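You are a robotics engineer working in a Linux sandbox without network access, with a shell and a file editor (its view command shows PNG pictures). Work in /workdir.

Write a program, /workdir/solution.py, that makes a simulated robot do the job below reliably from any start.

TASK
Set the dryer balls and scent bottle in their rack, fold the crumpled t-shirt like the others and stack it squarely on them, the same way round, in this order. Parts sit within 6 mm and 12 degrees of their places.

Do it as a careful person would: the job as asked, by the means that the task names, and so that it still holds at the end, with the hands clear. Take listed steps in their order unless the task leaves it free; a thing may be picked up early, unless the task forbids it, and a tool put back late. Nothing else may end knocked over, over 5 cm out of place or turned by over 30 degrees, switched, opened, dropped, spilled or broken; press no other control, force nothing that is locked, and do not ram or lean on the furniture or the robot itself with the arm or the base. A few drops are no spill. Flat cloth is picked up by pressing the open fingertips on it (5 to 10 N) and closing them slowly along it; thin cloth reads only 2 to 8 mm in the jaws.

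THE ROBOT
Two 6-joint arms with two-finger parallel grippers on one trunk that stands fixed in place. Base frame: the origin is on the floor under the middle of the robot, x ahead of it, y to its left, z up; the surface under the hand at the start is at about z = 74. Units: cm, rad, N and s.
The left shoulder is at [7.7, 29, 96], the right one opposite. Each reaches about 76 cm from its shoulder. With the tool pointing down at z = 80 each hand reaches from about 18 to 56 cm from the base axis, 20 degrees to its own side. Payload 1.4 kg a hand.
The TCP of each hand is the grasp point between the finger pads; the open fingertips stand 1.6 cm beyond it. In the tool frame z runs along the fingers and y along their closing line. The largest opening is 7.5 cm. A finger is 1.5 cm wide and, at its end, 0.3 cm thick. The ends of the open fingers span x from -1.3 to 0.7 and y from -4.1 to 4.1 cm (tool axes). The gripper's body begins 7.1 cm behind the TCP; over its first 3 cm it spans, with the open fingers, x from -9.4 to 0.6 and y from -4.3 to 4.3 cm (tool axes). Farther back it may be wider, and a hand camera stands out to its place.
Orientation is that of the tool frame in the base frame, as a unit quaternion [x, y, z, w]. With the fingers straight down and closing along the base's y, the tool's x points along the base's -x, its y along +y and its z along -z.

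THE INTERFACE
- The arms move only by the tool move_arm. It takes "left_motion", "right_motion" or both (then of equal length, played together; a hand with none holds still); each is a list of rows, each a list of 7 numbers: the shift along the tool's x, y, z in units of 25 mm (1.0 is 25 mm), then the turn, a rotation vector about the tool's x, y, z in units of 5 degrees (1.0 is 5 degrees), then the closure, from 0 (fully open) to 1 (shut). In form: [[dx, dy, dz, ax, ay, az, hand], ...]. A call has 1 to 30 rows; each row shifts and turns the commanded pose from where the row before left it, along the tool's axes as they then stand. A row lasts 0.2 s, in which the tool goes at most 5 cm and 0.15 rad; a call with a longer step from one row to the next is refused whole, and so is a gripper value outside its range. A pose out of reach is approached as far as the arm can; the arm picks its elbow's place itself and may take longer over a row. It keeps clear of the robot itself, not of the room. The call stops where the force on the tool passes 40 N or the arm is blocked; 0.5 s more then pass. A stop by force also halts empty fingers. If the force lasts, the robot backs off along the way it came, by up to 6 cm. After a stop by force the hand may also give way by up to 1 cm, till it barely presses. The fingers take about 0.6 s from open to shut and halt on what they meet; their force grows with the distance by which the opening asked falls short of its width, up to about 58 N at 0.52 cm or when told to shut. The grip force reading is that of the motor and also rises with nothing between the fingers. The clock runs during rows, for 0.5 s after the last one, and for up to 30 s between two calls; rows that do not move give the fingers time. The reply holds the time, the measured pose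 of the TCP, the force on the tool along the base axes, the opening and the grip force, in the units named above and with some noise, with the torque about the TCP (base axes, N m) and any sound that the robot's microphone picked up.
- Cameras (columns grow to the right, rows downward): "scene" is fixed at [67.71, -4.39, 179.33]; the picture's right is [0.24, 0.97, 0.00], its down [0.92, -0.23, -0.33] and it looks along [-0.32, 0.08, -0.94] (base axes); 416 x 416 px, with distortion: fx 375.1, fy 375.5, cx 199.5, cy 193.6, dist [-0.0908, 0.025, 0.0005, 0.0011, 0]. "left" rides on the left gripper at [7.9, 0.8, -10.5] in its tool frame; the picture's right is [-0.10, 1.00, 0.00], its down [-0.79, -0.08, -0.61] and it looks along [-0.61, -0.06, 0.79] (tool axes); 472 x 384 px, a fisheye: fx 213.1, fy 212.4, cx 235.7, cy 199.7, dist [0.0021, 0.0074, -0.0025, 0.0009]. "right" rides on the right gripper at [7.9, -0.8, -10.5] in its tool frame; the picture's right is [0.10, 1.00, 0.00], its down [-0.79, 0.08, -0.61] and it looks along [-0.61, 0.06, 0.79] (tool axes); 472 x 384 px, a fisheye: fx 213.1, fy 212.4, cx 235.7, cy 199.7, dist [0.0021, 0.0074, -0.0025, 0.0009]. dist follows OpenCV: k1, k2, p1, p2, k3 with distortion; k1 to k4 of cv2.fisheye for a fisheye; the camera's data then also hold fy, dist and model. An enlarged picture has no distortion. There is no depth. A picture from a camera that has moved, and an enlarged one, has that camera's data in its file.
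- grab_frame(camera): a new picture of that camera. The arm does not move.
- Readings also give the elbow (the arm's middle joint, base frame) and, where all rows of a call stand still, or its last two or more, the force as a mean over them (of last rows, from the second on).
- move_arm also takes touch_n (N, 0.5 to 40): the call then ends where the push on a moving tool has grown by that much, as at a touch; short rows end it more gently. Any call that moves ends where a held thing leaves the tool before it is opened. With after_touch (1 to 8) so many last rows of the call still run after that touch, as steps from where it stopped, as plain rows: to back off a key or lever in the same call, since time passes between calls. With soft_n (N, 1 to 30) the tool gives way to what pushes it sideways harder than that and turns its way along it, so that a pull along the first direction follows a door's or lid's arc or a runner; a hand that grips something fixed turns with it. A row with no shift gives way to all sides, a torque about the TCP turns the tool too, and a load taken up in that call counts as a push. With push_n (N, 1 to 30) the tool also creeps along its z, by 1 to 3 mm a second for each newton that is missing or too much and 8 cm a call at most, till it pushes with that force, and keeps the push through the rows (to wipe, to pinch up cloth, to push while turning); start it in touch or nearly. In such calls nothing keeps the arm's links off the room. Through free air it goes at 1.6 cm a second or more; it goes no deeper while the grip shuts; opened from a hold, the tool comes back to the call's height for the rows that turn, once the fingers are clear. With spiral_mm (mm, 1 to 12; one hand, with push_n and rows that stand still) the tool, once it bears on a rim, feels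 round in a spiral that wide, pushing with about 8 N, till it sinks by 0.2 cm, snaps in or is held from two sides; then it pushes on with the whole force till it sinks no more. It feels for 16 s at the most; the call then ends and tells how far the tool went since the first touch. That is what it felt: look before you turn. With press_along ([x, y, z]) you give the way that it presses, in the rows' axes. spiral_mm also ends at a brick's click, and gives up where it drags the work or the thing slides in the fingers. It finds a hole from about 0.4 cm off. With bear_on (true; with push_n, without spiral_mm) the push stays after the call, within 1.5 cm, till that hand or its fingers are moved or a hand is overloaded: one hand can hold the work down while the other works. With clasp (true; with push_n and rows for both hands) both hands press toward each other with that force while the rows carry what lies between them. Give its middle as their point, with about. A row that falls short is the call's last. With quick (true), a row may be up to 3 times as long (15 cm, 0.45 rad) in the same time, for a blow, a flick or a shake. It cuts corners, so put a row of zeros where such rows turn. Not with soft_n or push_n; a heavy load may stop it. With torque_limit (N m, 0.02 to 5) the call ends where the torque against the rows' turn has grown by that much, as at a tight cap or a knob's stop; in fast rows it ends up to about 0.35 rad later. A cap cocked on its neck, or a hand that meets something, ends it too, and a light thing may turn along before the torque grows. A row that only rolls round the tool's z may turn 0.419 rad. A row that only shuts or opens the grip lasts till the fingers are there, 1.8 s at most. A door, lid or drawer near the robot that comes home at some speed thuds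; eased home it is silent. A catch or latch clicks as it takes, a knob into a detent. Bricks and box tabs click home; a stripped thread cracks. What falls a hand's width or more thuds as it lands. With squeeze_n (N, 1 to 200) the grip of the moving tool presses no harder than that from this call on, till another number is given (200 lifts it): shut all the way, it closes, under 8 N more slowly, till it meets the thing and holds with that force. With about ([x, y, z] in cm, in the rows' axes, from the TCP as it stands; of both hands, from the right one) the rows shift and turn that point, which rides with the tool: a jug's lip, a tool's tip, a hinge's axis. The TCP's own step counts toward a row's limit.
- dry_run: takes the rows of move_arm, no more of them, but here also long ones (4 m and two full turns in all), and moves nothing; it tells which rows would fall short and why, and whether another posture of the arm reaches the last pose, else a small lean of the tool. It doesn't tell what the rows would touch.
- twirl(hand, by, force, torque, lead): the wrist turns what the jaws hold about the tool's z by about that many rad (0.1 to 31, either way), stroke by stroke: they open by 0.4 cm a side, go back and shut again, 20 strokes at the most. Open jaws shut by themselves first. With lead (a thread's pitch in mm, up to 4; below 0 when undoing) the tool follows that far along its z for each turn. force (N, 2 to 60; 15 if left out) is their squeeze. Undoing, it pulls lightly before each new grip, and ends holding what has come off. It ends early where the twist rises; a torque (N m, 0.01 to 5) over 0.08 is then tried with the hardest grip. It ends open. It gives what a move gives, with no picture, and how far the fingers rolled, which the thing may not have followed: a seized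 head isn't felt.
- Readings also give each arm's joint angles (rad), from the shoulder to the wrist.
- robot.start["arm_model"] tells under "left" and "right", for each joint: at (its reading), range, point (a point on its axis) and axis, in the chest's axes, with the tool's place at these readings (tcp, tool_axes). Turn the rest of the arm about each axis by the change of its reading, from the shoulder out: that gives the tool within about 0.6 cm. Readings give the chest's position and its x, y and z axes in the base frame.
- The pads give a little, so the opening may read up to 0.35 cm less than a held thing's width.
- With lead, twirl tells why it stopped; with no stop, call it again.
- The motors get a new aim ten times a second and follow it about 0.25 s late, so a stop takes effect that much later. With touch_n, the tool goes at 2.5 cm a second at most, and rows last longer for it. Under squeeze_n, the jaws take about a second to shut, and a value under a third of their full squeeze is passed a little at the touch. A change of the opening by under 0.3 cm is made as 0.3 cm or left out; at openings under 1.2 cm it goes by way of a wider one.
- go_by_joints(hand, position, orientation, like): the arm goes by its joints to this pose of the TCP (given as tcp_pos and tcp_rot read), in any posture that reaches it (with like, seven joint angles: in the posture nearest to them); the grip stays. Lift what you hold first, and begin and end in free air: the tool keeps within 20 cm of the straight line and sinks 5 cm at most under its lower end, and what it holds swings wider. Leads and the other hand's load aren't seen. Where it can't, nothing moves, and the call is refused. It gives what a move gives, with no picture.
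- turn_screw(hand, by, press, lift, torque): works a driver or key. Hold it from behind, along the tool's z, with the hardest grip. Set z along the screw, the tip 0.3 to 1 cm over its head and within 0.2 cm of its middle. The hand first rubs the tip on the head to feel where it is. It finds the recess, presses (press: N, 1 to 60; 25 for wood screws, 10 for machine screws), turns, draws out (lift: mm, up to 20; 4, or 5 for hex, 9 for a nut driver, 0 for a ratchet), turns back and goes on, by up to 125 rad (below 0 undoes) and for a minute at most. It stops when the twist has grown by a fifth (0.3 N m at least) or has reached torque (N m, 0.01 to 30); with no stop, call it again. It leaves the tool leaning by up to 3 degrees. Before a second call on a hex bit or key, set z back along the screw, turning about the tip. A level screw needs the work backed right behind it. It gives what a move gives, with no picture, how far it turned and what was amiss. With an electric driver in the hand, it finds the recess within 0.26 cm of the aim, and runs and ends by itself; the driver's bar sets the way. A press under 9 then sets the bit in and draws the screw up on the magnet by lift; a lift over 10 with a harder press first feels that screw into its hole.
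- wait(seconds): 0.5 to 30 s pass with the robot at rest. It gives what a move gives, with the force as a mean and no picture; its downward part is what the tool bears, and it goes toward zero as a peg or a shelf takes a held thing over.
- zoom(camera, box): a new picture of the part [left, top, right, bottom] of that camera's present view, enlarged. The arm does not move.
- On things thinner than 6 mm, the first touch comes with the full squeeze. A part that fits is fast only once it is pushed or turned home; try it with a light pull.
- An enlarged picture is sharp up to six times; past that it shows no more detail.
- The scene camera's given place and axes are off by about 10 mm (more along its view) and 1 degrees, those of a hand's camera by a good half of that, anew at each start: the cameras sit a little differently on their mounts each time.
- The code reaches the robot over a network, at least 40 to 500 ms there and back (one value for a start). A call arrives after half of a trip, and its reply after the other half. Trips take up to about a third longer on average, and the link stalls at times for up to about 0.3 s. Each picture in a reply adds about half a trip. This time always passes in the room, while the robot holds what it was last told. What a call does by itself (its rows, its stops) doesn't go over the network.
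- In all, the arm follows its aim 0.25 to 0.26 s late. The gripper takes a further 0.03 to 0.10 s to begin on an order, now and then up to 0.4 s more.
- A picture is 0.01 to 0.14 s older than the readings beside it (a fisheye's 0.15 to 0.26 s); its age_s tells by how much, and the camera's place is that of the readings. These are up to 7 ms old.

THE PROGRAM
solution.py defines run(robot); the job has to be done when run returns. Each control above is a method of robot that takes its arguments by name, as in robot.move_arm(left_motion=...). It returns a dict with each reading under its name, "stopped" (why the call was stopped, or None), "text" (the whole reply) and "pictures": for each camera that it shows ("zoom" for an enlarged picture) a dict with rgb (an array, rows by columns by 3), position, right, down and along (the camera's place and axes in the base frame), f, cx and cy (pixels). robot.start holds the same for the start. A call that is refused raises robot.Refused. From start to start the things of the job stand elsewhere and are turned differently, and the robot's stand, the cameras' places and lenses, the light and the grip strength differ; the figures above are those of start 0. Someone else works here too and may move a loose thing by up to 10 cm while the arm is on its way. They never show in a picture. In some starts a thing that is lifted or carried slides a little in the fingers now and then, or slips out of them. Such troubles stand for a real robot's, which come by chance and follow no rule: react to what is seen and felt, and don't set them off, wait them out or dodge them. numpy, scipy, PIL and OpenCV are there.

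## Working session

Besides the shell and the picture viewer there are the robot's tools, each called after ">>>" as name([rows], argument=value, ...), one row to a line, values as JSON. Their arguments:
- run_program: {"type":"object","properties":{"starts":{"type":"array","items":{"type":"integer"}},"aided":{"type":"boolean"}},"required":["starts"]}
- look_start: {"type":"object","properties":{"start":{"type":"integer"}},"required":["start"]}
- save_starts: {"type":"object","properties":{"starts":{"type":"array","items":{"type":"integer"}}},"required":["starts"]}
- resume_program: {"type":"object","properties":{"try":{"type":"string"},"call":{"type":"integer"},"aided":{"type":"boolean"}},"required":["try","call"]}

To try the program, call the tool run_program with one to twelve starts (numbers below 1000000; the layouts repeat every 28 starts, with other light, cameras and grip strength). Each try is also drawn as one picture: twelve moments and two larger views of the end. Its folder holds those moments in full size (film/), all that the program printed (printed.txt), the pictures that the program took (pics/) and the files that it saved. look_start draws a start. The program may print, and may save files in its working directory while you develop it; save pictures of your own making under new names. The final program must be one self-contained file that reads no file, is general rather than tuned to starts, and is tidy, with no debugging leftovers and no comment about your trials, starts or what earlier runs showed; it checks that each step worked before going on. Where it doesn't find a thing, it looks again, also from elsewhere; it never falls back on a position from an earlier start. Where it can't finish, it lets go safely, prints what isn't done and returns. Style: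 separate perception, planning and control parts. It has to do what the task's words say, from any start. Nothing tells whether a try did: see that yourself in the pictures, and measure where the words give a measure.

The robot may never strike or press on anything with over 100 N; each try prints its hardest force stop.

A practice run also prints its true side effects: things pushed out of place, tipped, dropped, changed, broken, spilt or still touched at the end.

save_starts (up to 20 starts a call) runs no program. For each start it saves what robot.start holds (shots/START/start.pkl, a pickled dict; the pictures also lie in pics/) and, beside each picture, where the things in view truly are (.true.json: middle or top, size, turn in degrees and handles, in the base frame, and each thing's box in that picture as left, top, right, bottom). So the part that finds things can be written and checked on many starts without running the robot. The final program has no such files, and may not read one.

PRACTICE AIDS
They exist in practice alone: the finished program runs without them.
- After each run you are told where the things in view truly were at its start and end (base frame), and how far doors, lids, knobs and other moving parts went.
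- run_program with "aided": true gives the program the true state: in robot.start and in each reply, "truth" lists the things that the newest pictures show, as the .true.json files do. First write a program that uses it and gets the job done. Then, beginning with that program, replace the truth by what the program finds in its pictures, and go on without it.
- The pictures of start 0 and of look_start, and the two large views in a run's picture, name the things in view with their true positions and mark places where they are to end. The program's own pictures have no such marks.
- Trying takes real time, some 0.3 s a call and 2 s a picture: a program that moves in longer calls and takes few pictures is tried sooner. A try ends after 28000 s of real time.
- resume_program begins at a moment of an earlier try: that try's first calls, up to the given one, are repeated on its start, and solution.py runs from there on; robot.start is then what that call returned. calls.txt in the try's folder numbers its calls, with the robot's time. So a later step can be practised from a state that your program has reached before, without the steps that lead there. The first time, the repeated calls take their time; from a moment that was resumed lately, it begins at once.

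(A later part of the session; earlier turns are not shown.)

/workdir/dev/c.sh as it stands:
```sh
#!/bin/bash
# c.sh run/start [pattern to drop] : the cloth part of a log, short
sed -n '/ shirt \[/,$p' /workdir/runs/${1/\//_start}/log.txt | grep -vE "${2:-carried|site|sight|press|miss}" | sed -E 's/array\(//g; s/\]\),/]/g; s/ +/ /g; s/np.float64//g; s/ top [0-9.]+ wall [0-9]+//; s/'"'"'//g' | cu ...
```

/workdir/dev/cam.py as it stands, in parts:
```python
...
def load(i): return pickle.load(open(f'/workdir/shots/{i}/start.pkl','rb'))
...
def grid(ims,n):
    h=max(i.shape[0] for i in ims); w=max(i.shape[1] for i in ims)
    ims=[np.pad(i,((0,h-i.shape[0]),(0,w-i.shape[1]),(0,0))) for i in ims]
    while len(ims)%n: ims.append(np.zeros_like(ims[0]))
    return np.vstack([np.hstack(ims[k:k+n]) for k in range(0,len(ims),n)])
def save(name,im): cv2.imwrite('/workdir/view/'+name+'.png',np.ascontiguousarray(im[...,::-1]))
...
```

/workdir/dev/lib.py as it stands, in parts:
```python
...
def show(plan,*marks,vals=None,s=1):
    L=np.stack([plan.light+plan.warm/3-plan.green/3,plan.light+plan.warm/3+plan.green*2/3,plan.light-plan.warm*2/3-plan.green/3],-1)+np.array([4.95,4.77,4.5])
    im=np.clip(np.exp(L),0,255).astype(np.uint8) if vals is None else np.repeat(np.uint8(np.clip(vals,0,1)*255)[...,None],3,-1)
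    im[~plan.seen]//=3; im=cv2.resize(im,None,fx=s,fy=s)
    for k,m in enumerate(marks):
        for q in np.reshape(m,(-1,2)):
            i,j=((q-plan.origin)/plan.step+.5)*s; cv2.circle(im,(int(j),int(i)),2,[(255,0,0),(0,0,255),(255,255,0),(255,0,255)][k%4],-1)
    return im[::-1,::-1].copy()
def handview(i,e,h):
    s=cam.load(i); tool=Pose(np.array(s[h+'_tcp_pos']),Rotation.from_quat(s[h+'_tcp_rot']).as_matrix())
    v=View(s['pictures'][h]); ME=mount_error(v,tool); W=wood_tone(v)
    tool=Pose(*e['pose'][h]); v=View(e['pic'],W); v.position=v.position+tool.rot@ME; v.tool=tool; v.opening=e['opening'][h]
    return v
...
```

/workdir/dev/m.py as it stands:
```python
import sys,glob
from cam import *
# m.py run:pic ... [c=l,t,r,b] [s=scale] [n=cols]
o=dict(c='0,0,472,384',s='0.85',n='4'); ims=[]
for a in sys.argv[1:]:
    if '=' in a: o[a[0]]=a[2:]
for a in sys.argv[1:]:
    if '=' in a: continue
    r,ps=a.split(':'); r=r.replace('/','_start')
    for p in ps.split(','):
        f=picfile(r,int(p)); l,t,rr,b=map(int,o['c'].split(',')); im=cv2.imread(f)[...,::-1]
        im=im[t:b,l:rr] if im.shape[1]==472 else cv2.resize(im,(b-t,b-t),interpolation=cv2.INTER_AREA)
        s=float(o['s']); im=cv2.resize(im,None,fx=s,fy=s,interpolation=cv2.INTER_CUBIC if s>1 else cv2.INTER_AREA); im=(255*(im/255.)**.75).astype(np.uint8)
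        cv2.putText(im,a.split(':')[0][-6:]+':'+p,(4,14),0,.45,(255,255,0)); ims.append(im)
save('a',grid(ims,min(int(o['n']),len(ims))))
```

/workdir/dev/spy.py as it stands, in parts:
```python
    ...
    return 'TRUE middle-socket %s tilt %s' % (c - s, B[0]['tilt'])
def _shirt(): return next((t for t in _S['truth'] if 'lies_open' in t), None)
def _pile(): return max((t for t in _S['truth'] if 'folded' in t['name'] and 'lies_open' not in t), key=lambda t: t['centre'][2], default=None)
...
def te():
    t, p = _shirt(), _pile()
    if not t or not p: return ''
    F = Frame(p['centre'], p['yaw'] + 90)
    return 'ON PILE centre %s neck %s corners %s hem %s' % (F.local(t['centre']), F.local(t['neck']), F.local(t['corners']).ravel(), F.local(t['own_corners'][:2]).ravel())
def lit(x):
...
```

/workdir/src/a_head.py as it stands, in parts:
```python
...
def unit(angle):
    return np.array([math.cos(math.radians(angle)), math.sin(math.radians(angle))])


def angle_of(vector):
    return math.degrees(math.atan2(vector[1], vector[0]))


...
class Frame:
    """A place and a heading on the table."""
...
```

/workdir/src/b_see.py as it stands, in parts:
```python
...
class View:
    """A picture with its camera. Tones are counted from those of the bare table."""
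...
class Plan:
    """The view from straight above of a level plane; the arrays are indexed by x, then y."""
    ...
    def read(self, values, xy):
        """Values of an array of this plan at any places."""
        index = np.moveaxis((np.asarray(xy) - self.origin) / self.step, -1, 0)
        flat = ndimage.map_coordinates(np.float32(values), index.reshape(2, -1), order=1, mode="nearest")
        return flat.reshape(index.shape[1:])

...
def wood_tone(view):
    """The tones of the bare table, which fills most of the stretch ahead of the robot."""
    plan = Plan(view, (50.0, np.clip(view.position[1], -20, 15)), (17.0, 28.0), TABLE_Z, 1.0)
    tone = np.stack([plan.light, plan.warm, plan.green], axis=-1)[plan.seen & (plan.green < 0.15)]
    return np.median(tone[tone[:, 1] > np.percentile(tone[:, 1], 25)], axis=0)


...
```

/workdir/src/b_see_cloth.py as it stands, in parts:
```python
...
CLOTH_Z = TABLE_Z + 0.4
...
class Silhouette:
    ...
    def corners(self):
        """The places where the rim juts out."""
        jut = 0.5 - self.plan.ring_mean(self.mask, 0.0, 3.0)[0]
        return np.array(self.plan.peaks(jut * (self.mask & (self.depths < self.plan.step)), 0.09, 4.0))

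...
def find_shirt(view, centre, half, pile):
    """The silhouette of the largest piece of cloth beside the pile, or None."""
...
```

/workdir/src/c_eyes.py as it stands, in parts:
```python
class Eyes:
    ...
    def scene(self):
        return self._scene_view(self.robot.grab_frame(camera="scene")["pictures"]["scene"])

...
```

```bash
cd /workdir; dev/c.sh 050/4 'XXX' 220 | head -90
```

```text
174 256.3 shirt [39.4 0.1] area 322 collar [46.8 5.5] 214 0.46 False TRUE c [40.2 -0.9 76.2] open 0.22 neck [45.5 1.4 74.2]
175 256.3 dry 2.2 left hand would fall short: row 5, 6 (row 5: the arm would meet the other arm; short by 2.0 cm and 0
176 256.3 dry 1.3 left hand would fall short: row 5, 7 (row 5: the arm would meet the other arm; short by 1.1 cm and 0
177 256.3 dry 2.4 left hand would fall short: row 5, 6, 7 (row 5: the arm would meet the other arm; short by 1.6 cm an
178 256.3 dry 2.2 left hand would fall short: row 8 (row 8: the arm would meet the other arm; short by 9.3 cm and 0.19
179 256.3 dry 1.2 left hand would fall short: row 5, 6 (row 5: the arm would meet the other arm; short by 2.5 cm and 0
180 256.3 dry -0.0 left hand would fall short: row 5, 6 (row 5: the arm would meet the other arm; short by 3.1 cm and 0
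181 256.3 dry 2.7 left hand would fall short: row 9 (row 9: the arm would meet the other arm; short by 8.7 cm and 0.22
182 256.3 dry 1.9 left hand would fall short: row 9 (row 9: the arm would meet the other arm; short by 8.1 cm and 0.20
183 256.3 dry 1.5 left hand would fall short: row 5 (row 5: the arm would meet the other arm; short by 1.1 cm and 0.03
184 256.3 dry 4.4 right hand would fall short: row 8 (row 8: the arm would meet the other arm; short by 8.0 cm and 0.1
185 256.3 dry 1.9 left hand would fall short: row 7 (row 7: the arm would meet the other arm; short by 2.5 cm and 0.01
186 256.3 dry 0.8 left hand would fall short: row 5, 7 (row 5: the arm would meet the other arm; short by 2.1 cm and 0
187 256.3 dry 1.6 left hand would fall short: row 5, 6, 7 (row 5: the arm would meet the other arm; short by 0.4 cm an
188 256.3 dry 0.5 left hand would fall short: row 7, 8 (row 7: the arm would meet the other arm; short by 8.6 cm and 0
189 256.3 dry -0.2 left hand would fall short: row 5, 6 (row 5: the arm would meet the other arm; short by 0.4 cm and 0
190 256.3 dry 0.2 left hand would fall short: row 5, 6, 7 (row 5: the arm would meet the other arm; short by 0.4 cm an
191 256.3 pinch {left: ([32.1, 6.2] 53, -12, 0.5), right: ([32.2, -7.4] -282, 0, 0.4)}
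193 269.7 sight left [32.1 6.2] guess [0. 0. 0.] offset [-0.3 -0.1 -0.8] 0.82
194 269.7 sight right [32.2 -7.4] guess [0. 0. 0.] offset [0.9 0.9 0.4] 0.69
199 275.5 press 0 {left: lag 2.1 F 17, right: lag 1.5 F 8}
200 275.5 miss left [ 0.1 -0.3 0. ] 0.94 z 73.9
201 275.5 miss right [ 0.3 -0.3 0. ] 0.47 z 74.4
202 278.6 shut [0.22, 0.29]
203 279.6 !! SHORT {left hand out of reach, approached as far as the arm can: row 1 (row 1: the arm would meet the other arm; short by 3.6 cm and 0.07 rad)} {left: [31.7, 4.8, 75.5] right: [32.5, -7.7, 77.1])}
203 279.6 PRINT Spreading the shirt: the arm fell short of a pose.
210 288.6 shirt [39. -0.] area 326 collar [46.2 5.6] 216 0.44 False TRUE c [39.8 -1. 76. ] open 0.22 neck [45.4 1.1 74.2]
211 288.6 dry 1.4 left hand would fall short: row 5, 6, 7 (row 5: the arm would meet the other arm; short by 2.1 cm an
212 288.6 dry 0.3 left hand would fall short: row 5, 8 (row 5: the arm would meet the other arm; short by 2.7 cm and 0
213 288.6 dry 1.6 left hand would fall short: row 5 (row 5: the arm would meet the other arm; short by 1.9 cm and 0.05
214 288.6 dry 0.4 left hand would fall short: row 5 (row 5: the arm would meet the other arm; short by 4.0 cm and 0.08
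215 288.6 dry 0.4 left hand would fall short: row 5, 8 (row 5: the arm would meet the other arm; short by 2.6 cm and 0
216 288.6 dry 0.7 left hand would fall short: row 5 (row 5: the arm would meet the other arm; short by 1.9 cm and 0.03
217 288.6 dry 1.4 left hand would fall short: row 5, 6, 7 (row 5: the arm would meet the other arm; short by 2.1 cm an
218 288.6 dry 0.3 left hand would fall short: row 5, 8, 9 (row 5: the arm would meet the other arm; short by 2.7 cm an
219 288.6 dry 1.6 left hand would fall short: row 5 (row 5: the arm would meet the other arm; short by 1.9 cm and 0.05
220 288.6 dry 0.4 left hand would fall short: row 5 (row 5: the arm would meet the other arm; short by 4.0 cm and 0.08
221 288.6 dry 0.4 left hand would fall short: row 5, 8 (row 5: the arm would meet the other arm; short by 2.6 cm and 0
222 288.6 dry 0.4 left hand would fall short: row 5, 8 (row 5: the arm would meet the other arm; short by 2.6 cm and 0
223 288.6 pinch {left: ([36.7, 11.7] 19, 0, 0.9), right: ([32.5, -7.4] -44, 0, 0.9)}
225 299.0 sight left [36.7 11.7] guess [-0. -0.1 -0. ] offset [-1.1 -0.1 0. ] 0.76
226 299.0 sight right [32.5 -7.4] guess [ 0.9 0.7 -0. ] offset [ 0.4 -0.2 0.4] 1.00
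229 303.0 press 0 {left: lag 1.6 F 10, right: lag 1.6 F 10}
230 303.0 miss left [ 0.1 -0.3 0. ] 0.87 z 74.0
231 303.0 miss right [-0.2 0.3 -0. ] 1.00 z 74.5
232 306.2 shut [0.2, 0.2]
233 309.7 carried {left: ([ 0.1, -0.1, -0.5] 0.18), right: ([ 0.4, -0.1, -0.1] 0.18)}
234 310.9 carried {left: ([ 0.1, -0.2, 0. ] 0.18), right: ([ 0.1, 0.1, -0.2] 0.18)}
235 312.0 carried {left: ([-0.2, -0. , -0.1] 0.18), right: ([-0.1, -0.1, -0.3] 0.18)}
236 312.8 carried {left: ([-0.1, -0.1, -0.2] 0.18), right: ([-0.1, 0.1, -0.1] 0.18)}
237 316.8 carried {left: ([ 0.2, -0.3, 1.4] 0.18), right: ([-0.1, 0.1, 0.3] 0.18)}
240 323.5 !! STOP stopped in row 20 (right hand): the arm was blocked; the commanded pose is now the measured one {left: [21.6, 57. , 95.6] right: [ 22.4, -56.5, 95.7])}
245 326.2 shirt [53.8 -0.7] area 842 collar [39. -5.1] 27 0.55 False TRUE c [56. -1.1 75. ] open 0.55 neck [50.4 3.9 74.2]
246 326.2 pinch {left: ([35.8, 4.7] 65, 0, 0.9), right: ([ 49.1, -18.7] -45, 0, 0.9)}
248 332.3 sight left [35.8 4.7] guess [-0.3 -0.2 -0. ] offset [-0.8 -0.3 -0.2] 1.00
249 332.3 sight right [ 49.1 -18.7] guess [0.5 0.6 0. ] offset [0.2 0.3 0. ] 1.00
252 336.3 press 0 {left: lag 1.5 F 9, right: lag 1.9 F 8}
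253 336.3 miss left [ 0. -0.3 -0. ] 1.00 z 73.7
254 336.3 miss right [-0. -0.2 0. ] 1.00 z 74.1
255 339.2 shut [0.18, 0.23]
256 342.9 carried {left: ([ 0.3, -0.2, -0. ] 0.16), right: ([ 0.1, -0.2, -0.1] 0.23)}
257 343.9 carried {left: ([-0.3, -0.5, -0.1] 0.16), right: ([0. , 0.5, 0.1] 0.23)}
258 344.7 carried {left: ([-0.2, -0.8, -0.1] 0.16), right: ([-0. , 0.8, 0.1] 0.23)}
259 348.5 carried {left: ([-0.1, -1.1, 0.9] 0.16), right: ([-0.5, 1. , 0.5] 0.23)}
262 356.0 !! STOP stopped in row 20 (right hand): the arm was blocked; the commanded pose is now the measured one {left: [22.9, 56.8, 95.4] right: [ 23.8, -56.4, 95.5])}
263 357.1 !! STOP stopped in row 1 (right hand): the arm was blocked; the commanded pose is now the measured one {left: [21.6, 57.1, 95.5] right: [ 22. , -56.4, 95.7])}
268 359.6 shirt [49. 2.9] area 1287 collar [30.3 11.3] 337 0.53 False TRUE c [47.3 3. 74.7] open 0.81 neck [29.6 3.9 74.2]
269 359.6 pinch {left: ([34. , 21.4] 25, 0, 1.0), right: ([ 34.7, -17.3] -34, 0, 0.9)}
271 365.4 sight left [34. 21.4] guess [-0.8 -0.4 -0. ] offset [-0.6 -1.3 0.2] 0.91
272 365.4 sight right [ 34.7 -17.3] guess [ 0.5 0.5 -0. ] offset [0.7 0.2 0.1] 1.00
275 369.5 press 0 {left: lag 1.4 F 12, right: lag 1.6 F 12}
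276 369.5 miss left [ 0. -0. 0.] 1.00 z 74.1
277 369.5 miss right [-0.2 -0.3 -0. ] 1.00 z 74.1
278 372.2 shut [0.34, 0.23]
279 375.9 carried {left: ([-0.1, -0.1, -0.7] 0.32), right: ([-0.1, -0.3, 0. ] 0.23)}
280 380.0 carried {left: ([ 0.3, -0.4, 1.3] 0.32), right: ([-0.1, 0.1, 0.3] 0.23)}
283 386.7 !! STOP stopped in row 19 (right hand): the arm was blocked; the commanded pose is now the measured one {left: [22.1, 56.9, 95.5] right: [ 22.6, -56.5, 95.4])}
288 389.1 shirt [53.7 7.2] area 1109 collar [45.4 -9.1] 73 0.60 False TRUE c [57.7 6.3 74.7] open 0.70 neck [58. 7.5 75. ]
289 389.1 pinch {left: ([40.3, 25. ] 34, 0, 0.9), right: ([36.2, -5. ] -244, 0, 0.9)}
291 397.4 sight left [40.3 25. ] guess [-0.6 -1.2 -0. ] offset [-0.4 -1.4 -0.2] 0.98
292 397.4 sight right [36.2 -5. ] guess [ 0.5 0.5 -0. ] offset [ 0.3 0.6 -0. ] 1.00
294 400.9 !! STOP stopped in row 2 (left hand): the force on the tool passed its limit at 40 N (the readings are from after the stop); the commanded pose is now the measured one {left: [39.5, 23.5, 75.7] right: [36.4, -4
294 400.9 PRINT Spreading the shirt: the arm was stopped in row 2 (left hand): the force on the tool passed its limit at 40 N (the readings are from after the stop).
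301 410.9 shirt [53.7 7.2] area 1113 collar [35.1 4.8] 359 0.62 False TRUE c [57.7 6.3 74.6] open 0.71 neck [58. 7.5 75. ]
302 410.9 pinch {left: ([40.3, 25.1] 14, 0, 1.0), right: ([36.4, -5.2] -242, 0, 0.9)}
304 419.1 sight left [40.3 25.1] guess [-0.6 -1.2 -0. ] offset [-0.8 -1.5 0. ] 1.00
305 419.1 sight right [36.4 -5.2] guess [ 0.5 0.5 -0. ] offset [ 0.1 0.6 -0. ] 1.00
308 423.1 press 0 {left: lag 1.7 F 11, right: lag 2.0 F 11}
309 423.1 miss left [ 0. -0. -0.] 1.00 z 74.0
310 423.1 miss right [ 0. -0. 0.] 1.00 z 74.3
```

```bash
cd /workdir; dev/c.sh 050/4 'carried|site|sight|press|miss|dry|blocked' 170 | tail -n +17 | head -40; echo; dev/c.sh 050/6 'carried|site|sight|dry|blocked' 170 | head -70
```

```text
294 400.9 !! STOP stopped in row 2 (left hand): the force on the tool passed its limit at 40 N (the readings are from after the stop); the commanded pose is now the measu
294 400.9 PRINT Spreading the shirt: the arm was stopped in row 2 (left hand): the force on the tool passed its limit at 40 N (the readings are from after the stop).
301 410.9 shirt [53.7 7.2] area 1113 collar [35.1 4.8] 359 0.62 False TRUE c [57.7 6.3 74.6] open 0.71 neck [58. 7.5 75. ]
302 410.9 pinch {left: ([40.3, 25.1] 14, 0, 1.0), right: ([36.4, -5.2] -242, 0, 0.9)}
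311 425.9 shut [0.25, 0.27]
319 441.8 shirt [50.4 3. ] area 1302 collar [30.5 -2.8] 9 0.42 False TRUE c [50.3 3. 74.5] open 0.82 neck [31. 4.1 74.5]
319 441.8 PRINT Spreading the shirt: the hands cannot reach the shirt.
321 441.8 shirt [50.4 3. ] area 1302 collar [30.5 -2.7] 9 0.42 False TRUE c [50.3 3. 74.5] open 0.82 neck [31. 4.1 74.5]
321 441.8 PRINT Spreading the shirt: the hands cannot reach the shirt.
323 441.8 shirt [50.4 3. ] area 1302 collar [30.5 -2.9] 9 0.42 False TRUE c [50.3 3. 74.5] open 0.82 neck [31. 4.1 74.5]
323 441.8 PRINT Spreading the shirt: the hands cannot reach the shirt.
325 441.8 shirt [50.4 3. ] area 1302 collar [30.5 -2.9] 9 0.41 False TRUE c [50.3 3. 74.5] open 0.82 neck [31. 4.1 74.5]
325 441.8 PRINT Spreading the shirt: the hands cannot reach the shirt.
327 441.8 shirt [50.4 3. ] area 1302 collar [30.5 -2.9] 9 0.43 False TRUE c [50.3 3. 74.5] open 0.82 neck [31. 4.1 74.5]
327 441.8 PRINT Spreading the shirt: the hands cannot reach the shirt.
329 441.8 shirt [50.4 3. ] area 1302 collar [30.5 -2.9] 9 0.42 False TRUE c [50.3 3. 74.5] open 0.82 neck [31. 4.1 74.5]
329 441.8 PRINT Spreading the shirt: the hands cannot reach the shirt.
331 441.8 shirt [50.4 3. ] area 1302 collar [30.5 -2.9] 9 0.42 False TRUE c [50.3 3. 74.5] open 0.82 neck [31. 4.1 74.5]
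331 441.8 PRINT Spreading the shirt: the hands cannot reach the shirt.
333 441.8 shirt [50.4 3. ] area 1303 collar [30.5 -2.9] 9 0.42 False TRUE c [50.3 3. 74.5] open 0.82 neck [31. 4.1 74.5]
333 441.8 PRINT Spreading the shirt: the hands cannot reach the shirt.
335 441.8 shirt [50.4 3. ] area 1303 collar [30.5 -2.9] 9 0.41 False TRUE c [50.3 3. 74.5] open 0.82 neck [31. 4.1 74.5]
335 441.8 PRINT Spreading the shirt: the hands cannot reach the shirt.
337 441.8 shirt [50.4 3. ] area 1302 collar [30.5 -2.9] 9 0.42 False TRUE c [50.3 3. 74.5] open 0.82 neck [31. 4.1 74.5]
337 441.8 PRINT Spreading the shirt: the hands cannot reach the shirt.
337 441.8 PRINT Not done: the shirt could not be spread out

197 341.4 shirt [ 53.7 -22.2] area 328 collar [ 59.5 -15. ] 229 0.47 False TRUE c [ 54.4 -20.8 76.2] open 0.22 neck [ 59. -17.3 74.2]
198 341.4 pinch {left: ([ 49.3, -11.4] 1, 31, 0.3), right: ([ 44. , -24.3] -59, 0, 0.9)}
205 358.5 press 0 {left: lag 2.1 F 4, right: lag 1.3 F 8}
206 358.5 miss left [-0.2 -0.4 0. ] 1.00 z 75.1
207 358.5 miss right [ 0.3 0.2 -0. ] 1.00 z 73.9
208 362.8 shut [0.22, 0.25]
219 383.7 shirt [ 53.9 -11.7] area 1163 collar [42.3 3.3] 310 0.14 False TRUE c [ 55. -11.4 74.6] open 0.76 neck [42.9 3.6 74.2]
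219 383.7 flat? hem [33.2 38.8 40.7 42.4 28.7] sides [13.3 13.2 12.5 11.5 11.6 10.2 13. 12.7] area 1163
220 383.7 pinch {left: ([38.9, -0.9] 242, 0, 0.9), right: ([ 36.2, -22.6] -60, 0, 0.9)}
226 403.4 press 0 {left: lag 2.2 F 10, right: lag 1.6 F 16}
227 403.4 miss left [ 0.1 0.1 -0. ] 1.00 z 74.4
228 403.4 miss right [-0.2 0.6 -0. ] 0.95 z 73.8
229 407.5 shut [0.22, 0.3]
231 412.7 taut at 24.071166705999143
237 425.5 shirt [ 51.4 -10.2] area 1075 collar [34.5 -2.7] 334 0.45 True TRUE c [51.2 -7.5 75. ] open 0.70 neck [63.6 6.6 75.6]
238 425.5 pinch {left: ([38.1, 3.8] 266, 0, 0.3), right: ([ 43.9, -31.6] -24, 0, 1.0)}
245 440.9 press 0 {left: lag 1.9 F 9, right: lag 1.5 F 7}
246 440.9 miss left [-0.5 0.4 -0. ] 0.80 z 74.3
247 440.9 miss right [0.1 0. 0. ] 0.80 z 73.9
248 445.3 shut [0.26, 0.23]
255 461.3 shirt [52.2 -9. ] area 748 collar [42.6 2. ] 324 0.37 False TRUE c [54. -8.7 75.2] open 0.50 neck [43.5 2.8 74.2]
256 461.3 pinch {left: ([46.8, 5.9] 25, 0, 0.9), right: ([ 40. , -23.6] -46, 0, 0.9)}
264 477.6 press 0 {left: lag 2.2 F 6, right: lag 1.6 F 10}
265 477.6 miss left [-0. 0. 0.] 1.00 z 74.3
266 477.6 miss right [-0.1 -0.1 0. ] 1.00 z 73.9
267 481.8 shut [0.23, 0.23]
275 498.6 shirt [52.1 -7.9] area 1332 collar [70.7 1.4] 202 0.27 True TRUE c [52.2 -5.7 74.6] open 0.86 neck [69.4 2.8 74.2]
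276 498.6 pinch {left: ([31.5, -0.5] 247, 0, 0.9), right: ([ 37.8, -28. ] -59, 0, 0.9)}
282 514.0 press 0 {left: lag 1.9 F 10, right: lag 1.0 F 8}
283 514.0 miss left [-0.3 0.5 -0. ] 1.00 z 74.5
284 514.0 miss right [-0.4 0.2 0. ] 1.00 z 73.9
285 518.2 shut [0.3, 0.24]
293 536.0 shirt [52.1 -6.6] area 1156 collar [ 33.8 -14.6] 20 0.39 False TRUE c [52.2 -4.5 74.7] open 0.75 neck [33.2 -2.8 74.2]
294 536.0 pinch {left: ([33.6, -2.4] 253, 0, 0.9), right: ([ 39.9, -26.1] -23, 0, 1.0)}
300 550.9 press 0 {left: lag 2.1 F 10, right: lag 1.6 F 11}
301 550.9 miss left [-0. 0.1 -0. ] 1.00 z 74.4
302 550.9 miss right [-0.2 -0. 0. ] 1.00 z 73.9
303 555.2 shut [0.2, 0.25]
312 574.4 shirt [51.9 -6.7] area 1163 collar [58.7 12.8] 252 0.46 True TRUE c [52.3 -4.3 74.8] open 0.75 neck [66.7 4.9 75.8]
313 574.4 pinch {left: ([45.6, 12.3] 40, 12, 0.7), right: ([ 37.9, -24. ] -20, 0, 1.0)}
321 591.0 press 0 {left: lag 1.5 F 4, right: lag 1.6 F 12}
322 591.0 miss left [ 0.4 0.3 -0. ] 1.00 z 74.3
323 591.0 miss right [-0.2 -0. 0. ] 1.00 z 73.9
324 595.1 shut [0.23, 0.18]
331 610.9 shirt [54.2 -8.5] area 863 collar [52.7 10.4] 294 0.35 False TRUE c [54.7 -6.8 75.1] open 0.57 neck [44.6 4.6 74.2]
332 610.9 pinch {left: ([41.7, -0. ] 67, 0, 0.8), right: ([ 70.7, -27.7] 11, 44, -1.0)}
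338 631.0 press 0 {left: lag 2.7 F 10, right: lag 2.4 F 6}
339 631.0 miss left [-0.2 -0. -0. ] 1.00 z 74.6
340 631.0 miss right [-0.2 0.3 -0. ] 1.00 z 73.9
341 635.2 shut [0.2, 0.18]
348 651.9 shirt [57.5 -3.1] area 604 collar [52.4 12.3] 284 0.39 False TRUE c [58.3 -2.9 75.3] open 0.41 neck [64.9 13.3 75.5]
348 651.9 PRINT Spreading the shirt: the hands cannot reach the shirt.
350 651.9 shirt [57.5 -3.1] area 604 collar [52.5 12.3] 284 0.39 False TRUE c [58.3 -2.9 75.3] open 0.41 neck [64.9 13.3 75.5]
351 651.9 pinch {left: ([66.6, 12. ] -43, 44, 0.4), right: ([44.3, -1.3] -23, 0, 0.9)}
358 669.6 press 0 {left: lag 3.2 F 7, right: lag 2.1 F 7}
359 669.6 miss left [-0.1 0.2 -0. ] 1.00 z 74.8
360 669.6 miss right [-0.2 -0. 0. ] 1.00 z 74.1
361 673.7 shut [0.0, 0.24]
368 682.8 press 0 {left: lag 0.6 F 3}
369 682.8 miss left [ 0. -0.1 -0. ] 0.94 z 75.0
370 685.9 shut [0.0]
377 694.5 press 0 {left: lag 0.5 F 2}
378 694.5 miss left [ 0.6 0.8 -0. ] 1.00 z 75.6
384 703.2 press 0 {left: lag 0.7 F 1}
385 703.2 miss left [-0.1 -0. -0. ] 0.89 z 76.3
386 706.2 shut [0.0]
386 706.2 PRINT Spreading the shirt: the left hand holds no cloth.
391 714.0 shirt [57.4 -3.1] area 606 collar [52.1 12.3] 285 0.41 False TRUE c [58.2 -2.9 75.3] open 0.41 neck [64.5 13.6 75.5]
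392 714.0 pinch {left: ([66.2, 12.2] -47, 44, 0.4), right: ([44.4, -1.1] -17, 0, 0.9)}
399 729.3 press 0 {left: lag 3.7 F 9, right: lag 1.9 F 7}
```

```bash
cd /workdir/dev; python m.py '050/6:197,219,237,255,275,293' '050/4:174,245,268,288,319' '050/0:159' s=0.8 n=4; dev=1; grep -h ' shirt \[' ../runs/050_start0/log.txt ../runs/050_start11/log.txt ../runs/050_start14/log.txt ../runs/050_start2/log.txt | cut -c1-150; grep -h 'site' ../runs/050_start6/log.txt ../runs/050_start4/log.txt
```

```text
157 223.2 shirt [ 50.9 -13.8] area 320 collar [56.6 -6.7] 228 0.50 False TRUE c [ 52.2 -14.   76.2] open 0.22 neck [ 56.7 -10.5  74.2] top 80.5 wall 1
178 260.0 shirt [ 51.7 -10.8] area 1223 collar [41.9  7.5] 303 0.12 False TRUE c [ 52.9 -10.3  74.6] open 0.79 neck [42.5  6.1 74.2] top 77.2 wall 313
195 293.2 shirt [48.9 -5.8] area 1394 collar [26.4 -7.2] 6 0.22 False TRUE c [48.1 -5.9 74.6] open 0.90 neck [28.7 -7.9 74.2] top 77.7 wall 432
196 303.7 shirt [ 50.4 -16.4] area 337 collar [55.8 -8.7] 231 0.46 False TRUE c [ 50.7 -17.5  76.2] open 0.22 neck [ 55.2 -13.9  74.2] top 80.5 wall 2
235 364.3 shirt [ 48.5 -11.7] area 1008 collar [41.2  4.5] 302 0.16 False TRUE c [ 53.2 -15.6  74.6] open 0.75 neck [43.5  1.  74.2] top 77.6 wall 388
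261 403.8 shirt [ 48.5 -10.4] area 1347 collar [ 26.5 -12.5] 8 0.12 False TRUE c [ 47.5 -11.2  74.6] open 0.85 neck [ 28.  -13.6  74.2] top 76.8 wall 
173 260.3 shirt [ 56.4 -15. ] area 319 collar [62.1 -8. ] 229 0.51 False TRUE c [ 57.2 -14.   76.2] open 0.22 neck [ 61.7 -10.5  74.2] top 80.5 wall 2
194 298.6 shirt [53.5 -3.3] area 1108 collar [43.5 13.1] 302 0.31 False TRUE c [53.9 -3.3 74.7] open 0.73 neck [43.4 13.  74.2] top 77.3 wall 313
213 335.1 shirt [49.8 -0.2] area 1395 collar [27.6  0.1] -0 0.11 False TRUE c [48.8  0.7 74.5] open 0.90 neck [29.   1.1 73.9] top 76.7 wall 438
289 336.8 shirt [ 52.8 -24.4] area 333 collar [ 58.4 -16.9] 230 0.45 False TRUE c [ 53.6 -23.2  76.2] open 0.22 neck [ 58.1 -19.7  74.2] top 80.5 wall
318 380.1 shirt [ 51. -15.] area 1185 collar [39.4  0.2] 310 0.14 False TRUE c [ 52.  -15.3  74.6] open 0.75 neck [40.  -0.1 74.2] top 76.8 wall 466
336 413.9 shirt [ 47.9 -12.8] area 1293 collar [ 26.6 -16.8] 12 0.15 False TRUE c [ 47.7 -12.   74.8] open 0.82 neck [ 28.4 -16.   74.2] top 77.4 wall
194 336.4    site [67.  -7.5  5. ] [ 2.6 23.2 11.2 16.9  4.7  5.6  4.8  8.7]
194 336.4    site [ 27.5 -24.   15. ] [ 3.3 21.7  0.8 14.1  2.5  4.7  3.6  6.2 13.2]
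171 252.2    site [65.5  3.   0. ] [ 8.4  7.2 12.5  9.2  7.2  5.5  6.   5.5]
171 252.2    site [26.  0.  0.] [ 6.2  7.5  2.5  6.2  4.5  6.9 11.1  6.9 11.1]
```

View /workdir/view/a.png

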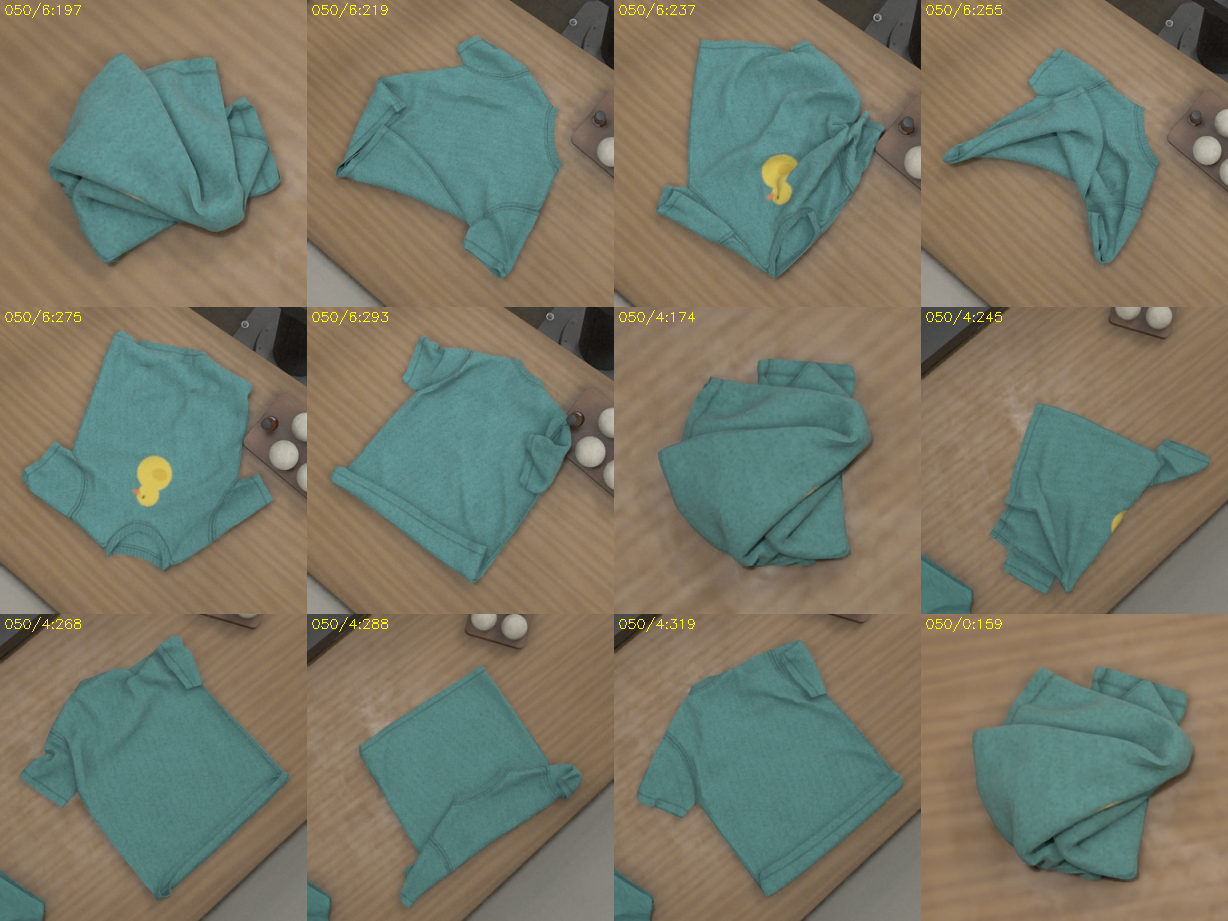

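```bash
cd /workdir/dev; nproc; A=""; for s in 0 11 14 2; do n=$(grep -E ' strip | package ' ../runs/050_start$s/log.txt | awk '{print $1}' | uniq | tr '\n' ',' | sed 's/,$//'); echo $s $n; done; dev=1; ./c.sh 050/0 'site|press|dry|blocked' 200 | sed -n '/strip/,$p'
```

```text
2
0 197,211,224,238,251,281
11 263,285,309,323,336,367
14 215,229,242,256,269,271,273,294
2 338,353,368,384,399,430
197 293.2 strip [-14.1 -18.8 -21.5 -22. -16.1 -15.9 -15.7 -15.7] [14.3 16.5 17.1 18.2 15.7 16. 15.7 15.9] TRUE c [48.1 -5.9 74.6] open 0.90 neck [28.7 -7.9 74.2]
197 293.2 pinch {left: ([65.9, 11.5] 5, 38, 0.5)}
199 299.6 sight left [65.9 11.5] guess [-0.6 -0.3 -0. ] offset [-0.8 0.1 -0.1] 1.00
203 303.5 miss left [ 0.1 -0. 0. ] 1.00 z 73.6
204 306.6 shut [0.22]
206 310.4 carried {left: ([-0.2, 0.1, 0.5] 0.22)}
211 318.0 strip [-14. -18.3 -21.5 -21.8 -16.1 -16. -15.7 -15.7] [12.7 16.9 17.2 16.5 12.8 10.9 9.4 8.9] TRUE c [48.6 -6.3 74.7] open 0.81 neck [29.1 -7.4 74.2]
211 318.0 pinch {right: ([ 68.5, -18.1] 5, 38, 0.5)}
213 323.7 sight right [ 68.5 -18.1] guess [ 0.7 0.7 -0. ] offset [0.8 0.8 0.3] 1.00
217 327.5 miss right [-0.1 0.1 -0. ] 1.00 z 74.8
218 330.6 shut [0.22]
219 333.5 carried {right: ([ 0.2, -0. , 1.1] 0.22)}
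224 341.4 strip [-12. -17.4 -21.6 -22.5 -18.1 -12.2 -10. -9. ] [12.2 16.8 17.2 16.4 12.7 10.8 9.6 9.1] TRUE c [49. -5.9 74.8] open 0.74 neck [29.4 -7.7 74.2]
224 341.4 pinch {left: ([37.7, 10.2] 5, 0, 1.0)}
226 346.6 sight left [37.7 10.2] guess [-0.5 -0.1 -0. ] offset [ 0.4 -0.5 0.2] 1.00
231 351.0 miss left [0.5 0. 0. ] 0.91 z 74.1
232 354.2 shut [0.36]
233 357.1 carried {left: ([-0. , 0.1, 0.6] 0.36)}
238 364.6 strip [-11.3 -17.7 -21.6 -22.7 -18.4 -12.2 -10. -9. ] [8.2 8.5 8.7 9.3 9.7 9.9 9.6 9.1] TRUE c [49.2 -7.5 74.7] open 0.65 neck [29.5 -7.6 74.2]
238 364.6 pinch {right: ([ 43.4, -28.2] 5, 0, 1.0)}
240 369.1 sight right [ 43.4 -28.2] guess [ 0.8 0.6 -0. ] offset [0.9 0.1 0.2] 1.00
244 372.7 miss right [-0.2 -0.1 -0. ] 1.00 z 74.0
245 375.8 shut [0.24]
246 380.4 carried {right: ([-0. , -0.2, 0.6] 0.24)}
251 387.1 strip [-9. -9.7 -9.8 -9.8 -9.9 -9.7 -9.5 -9. ] [8. 8.4 8.7 9.3 9.8 9.8 9.5 9.1] TRUE c [49. -5.5 74.8] open 0.53 neck [29.5 -7.8 74.2]
251 387.1 collar [ 1.1 -0.3] 0.08 0.8
253 387.1 pinch {left: ([28.1, -0. ] 266, 38, 0.5), right: ([ 30.2, -14.5] 106, 24, 0.6)}
255 394.8 sight left [28.1 -0. ] guess [ 0.8 -0.4 -0. ] offset [ 0.7 0.5 -0.1] 1.00
256 394.8 sight right [ 30.2 -14.5] guess [ 0.7 0.7 -0. ] offset [ 0.5 1.5 -0.2] 1.00
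260 399.2 miss left [ 0.1 0.4 -0. ] 1.00 z 73.7
261 399.2 miss right [ 0.1 -0.4 0. ] 1.00 z 74.0
262 406.3 shut [0.05, 0.22]
269 412.1 miss left [-0.4 0.5 -0. ] 1.00 z 73.7
270 415.1 shut [0.19]
271 417.5 carried {left: ([ 0.2, -0. , -0.8] 0.19), right: ([ 0.2, -0.3, -0.5] 0.22)}
272 417.5 hem [30.6 30.7 30.6] [-9.1 8.7] TRUE c [38.3 -6.9 79.6] open 0.40 neck [25.2 -9.1 91.7]
273 421.7 carried {left: ([-0.1, -0.3, 0.4] 0.19), right: ([-0.2, 0.1, 0.5] 0.22)}
278 435.0 pile [ 55.9 -54. ] 360.3 match 0.86 1.00 TRUE-seen [0.3 0.3] -1.3
281 438.9 package [48.8 -5.5] 4.1 miss 0.5 1.9 [-11.2 -10.8] [11.8 10. ] TRUE c [48.6 -6.2 75.6] open 0.27 neck [60.7 -4.4 74.6]
281 438.9 swing 19.5
281 438.9 pinch {right: ([ 40.2, -13.5] -47, 0, 0.9)}
283 444.2 sight right [ 40.2 -13.5] guess [ 0.8 0.7 -0. ] offset [0.9 1.4 0.1] 0.78
287 447.7 miss right [-0.7 -1.7 0. ] 1.00 z 74.2
296 456.0 miss right [-0.6 -0. -0. ] 0.95 z 74.3
297 458.7 shut [0.84]
300 468.1 carried {right: ([-0.3, 0.3, -0.5] 0.72)}
305 473.1 end TRUE c [ 56.4 -58.2 79.1] open 0.28 neck [ 66.8 -63.6 76.9] ON PILE centre [ 0.3 -4.5] neck [10.8 -9.7] corners [ 8.4 -14. 13.4 0.3 -2.5 8.1 -11.2 -9.2] hem [ 9.9 -5.3 7.1 -10.4]
306 476.7 PRINT Done.
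```

```bash
cd /workdir/dev; python m.py '050/0:197,224,238,251,281' '050/11:263,309,323,336,367' '050/14:215,242,256,269,294' '050/2:338,368,384,399,430' s=0.8 n=5
```

```text
(no output)
```

View /workdir/view/a.png

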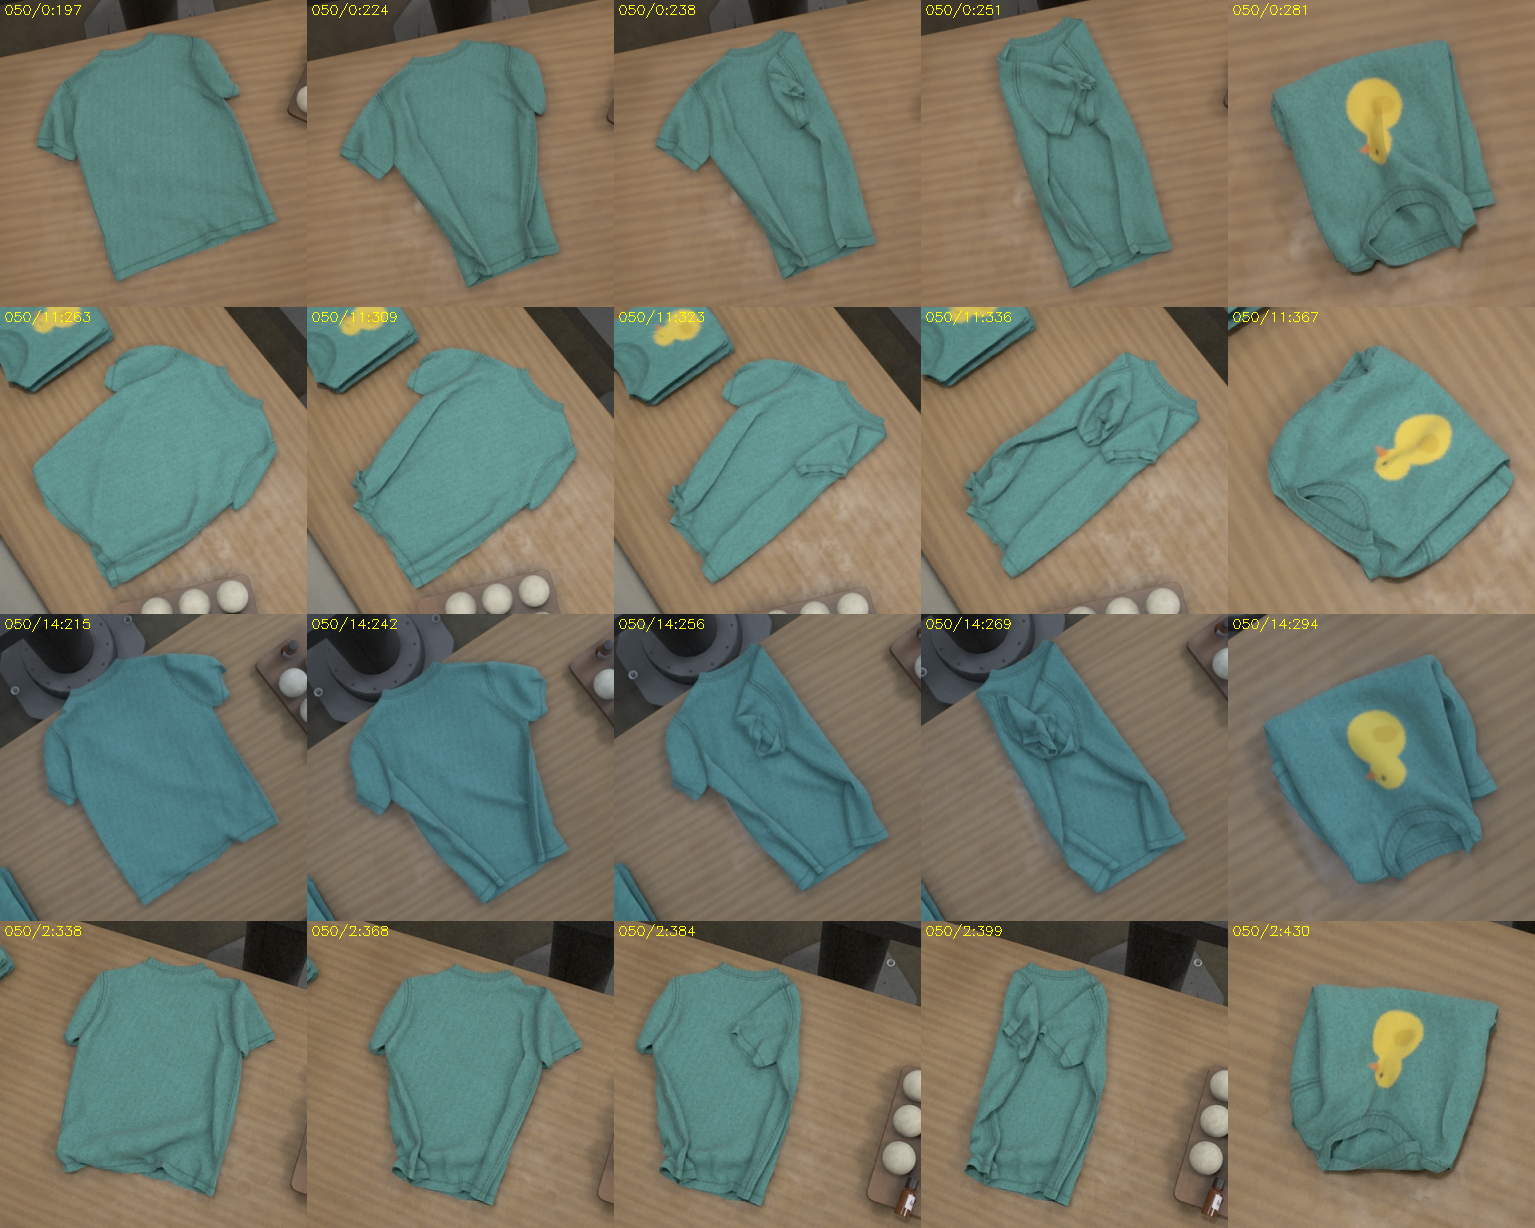

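```bash
cd /workdir/dev; cat cam.py; cat > t25.py <<'E'
exec(open('lib.py').read())
ims=[]
for i in range(28):
    s=cam.load(i); v=View(s['pictures']['scene']); v=View(s['pictures']['scene'],wood_tone(v))
    T=json.load(open(glob.glob('/workdir/shots/%d/pics/*scene.true.json'%i)[0])); T=T if isinstance(T,list) else T.get('things',T)
    sh=[t for t in T if 'lies_open' in t][0]; c=np.array(sh['centre'][:2])
    S=find_shirt(v,c,20.,Frame((0,-200),0)); C=S.corners()
    pair=C[[int((C@unit(d)).argmax()) for d in (125,192)]]
    im=show(Plan(v,S.centre,15.,CLOTH_Z,.25),C,pair,np.array(sh['own_corners'])[:,:2]+(S.centre-c),s=1.6)
    cv2.putText(im,'%d %s n%.0f'%(i,c.round().astype(int),angle_of(np.array(sh['neck'][:2])-c)),(2,12),0,.4,(255,255,255)); ims.append(im[:190,:190])
cam.save('a',cam.grid(ims,7))
E
python t25.py
```

```text
import numpy as np, cv2, pickle, json
def project(p, P):
    P=np.asarray(P,float); d=P-np.asarray(p['position'])
    x=d@np.asarray(p['right']); y=d@np.asarray(p['down']); z=d@np.asarray(p['along'])
    m=p.get('model'); k=p.get('dist')
    if m=='fisheye':
        r=np.hypot(x,y); t=np.arctan2(r,z); t2=t*t
        td=t*(1+t2*(k[0]+t2*(k[1]+t2*(k[2]+t2*k[3])))); s=td/np.maximum(r,1e-9)
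        a,b=x*s,y*s
    else:
        z=np.maximum(z,1e-3)
        a,b=x/z,y/z
        if k is not None:
            r2=a*a+b*b; g=1+r2*(k[0]+r2*(k[1]+r2*k[4]))
            a,b=a*g+2*k[2]*a*b+k[3]*(r2+2*a*a), b*g+k[2]*(r2+2*b*b)+2*k[3]*a*b
    return np.stack([p['f']*a+p['cx'], p.get('fy',p['f'])*b+p['cy']],-1)
def top(p, z=74., xr=(15,95), yr=(-85,65), s=4):
    # image: up = +x, left = +y
    xs=xr[1]-(np.arange(int((xr[1]-xr[0])*s))+.5)/s
    ys=yr[1]-(np.arange(int((yr[1]-yr[0])*s))+.5)/s
    X,Y=np.meshgrid(xs,ys,indexing='ij')
    uv=project(p,np.stack([X,Y,np.full_like(X,z)],-1)).astype(np.float32)
    return cv2.remap(p['rgb'],uv[...,0],uv[...,1],cv2.INTER_CUBIC)
def load(i): return pickle.load(open(f'/workdir/shots/{i}/start.pkl','rb'))
def truth(i):
    out={}
    for c in ('scene','left','right'):
        for t in json.load(open(f'/workdir/shots/{i}/pics/000_{c}.true.json'))['things']:
            out[(t['name'],tuple(t['centre']))]=t
    return list(out.values())
def loadpic(path):
    p=json.load(open(path.replace('.png','.json'))); p['rgb']=cv2.imread(path)[...,::-1].copy(); return p
def grid(ims,n):
    h=max(i.shape[0] for i in ims); w=max(i.shape[1] for i in ims)
    ims=[np.pad(i,((0,h-i.shape[0]),(0,w-i.shape[1]),(0,0))) for i in ims]
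    while len(ims)%n: ims.append(np.zeros_like(ims[0]))
    return np.vstack([np.hstack(ims[k:k+n]) for k in range(0,len(ims),n)])
def save(name,im): cv2.imwrite('/workdir/view/'+name+'.png',np.ascontiguousarray(im[...,::-1]))
import glob,os
def picfile(run,call):
    d='/workdir/runs/'+run.replace('/','_start'); fs=sorted((f for f in glob.glob(d+'/pics/*.png') if not os.path.basename(f).startswith('000')),key=lambda f:int(os.path.basename(f).split('_')[0]))
    cs=[int(l.split()[0]) for l in open(d+'/calls.txt') if l.split() and l.split()[-1] in('zoom','grab_frame')]
    cs=cs[len(cs)-len(fs):]
    return fs[max(k for k,c in enumerate(cs) if c<=call)]
```

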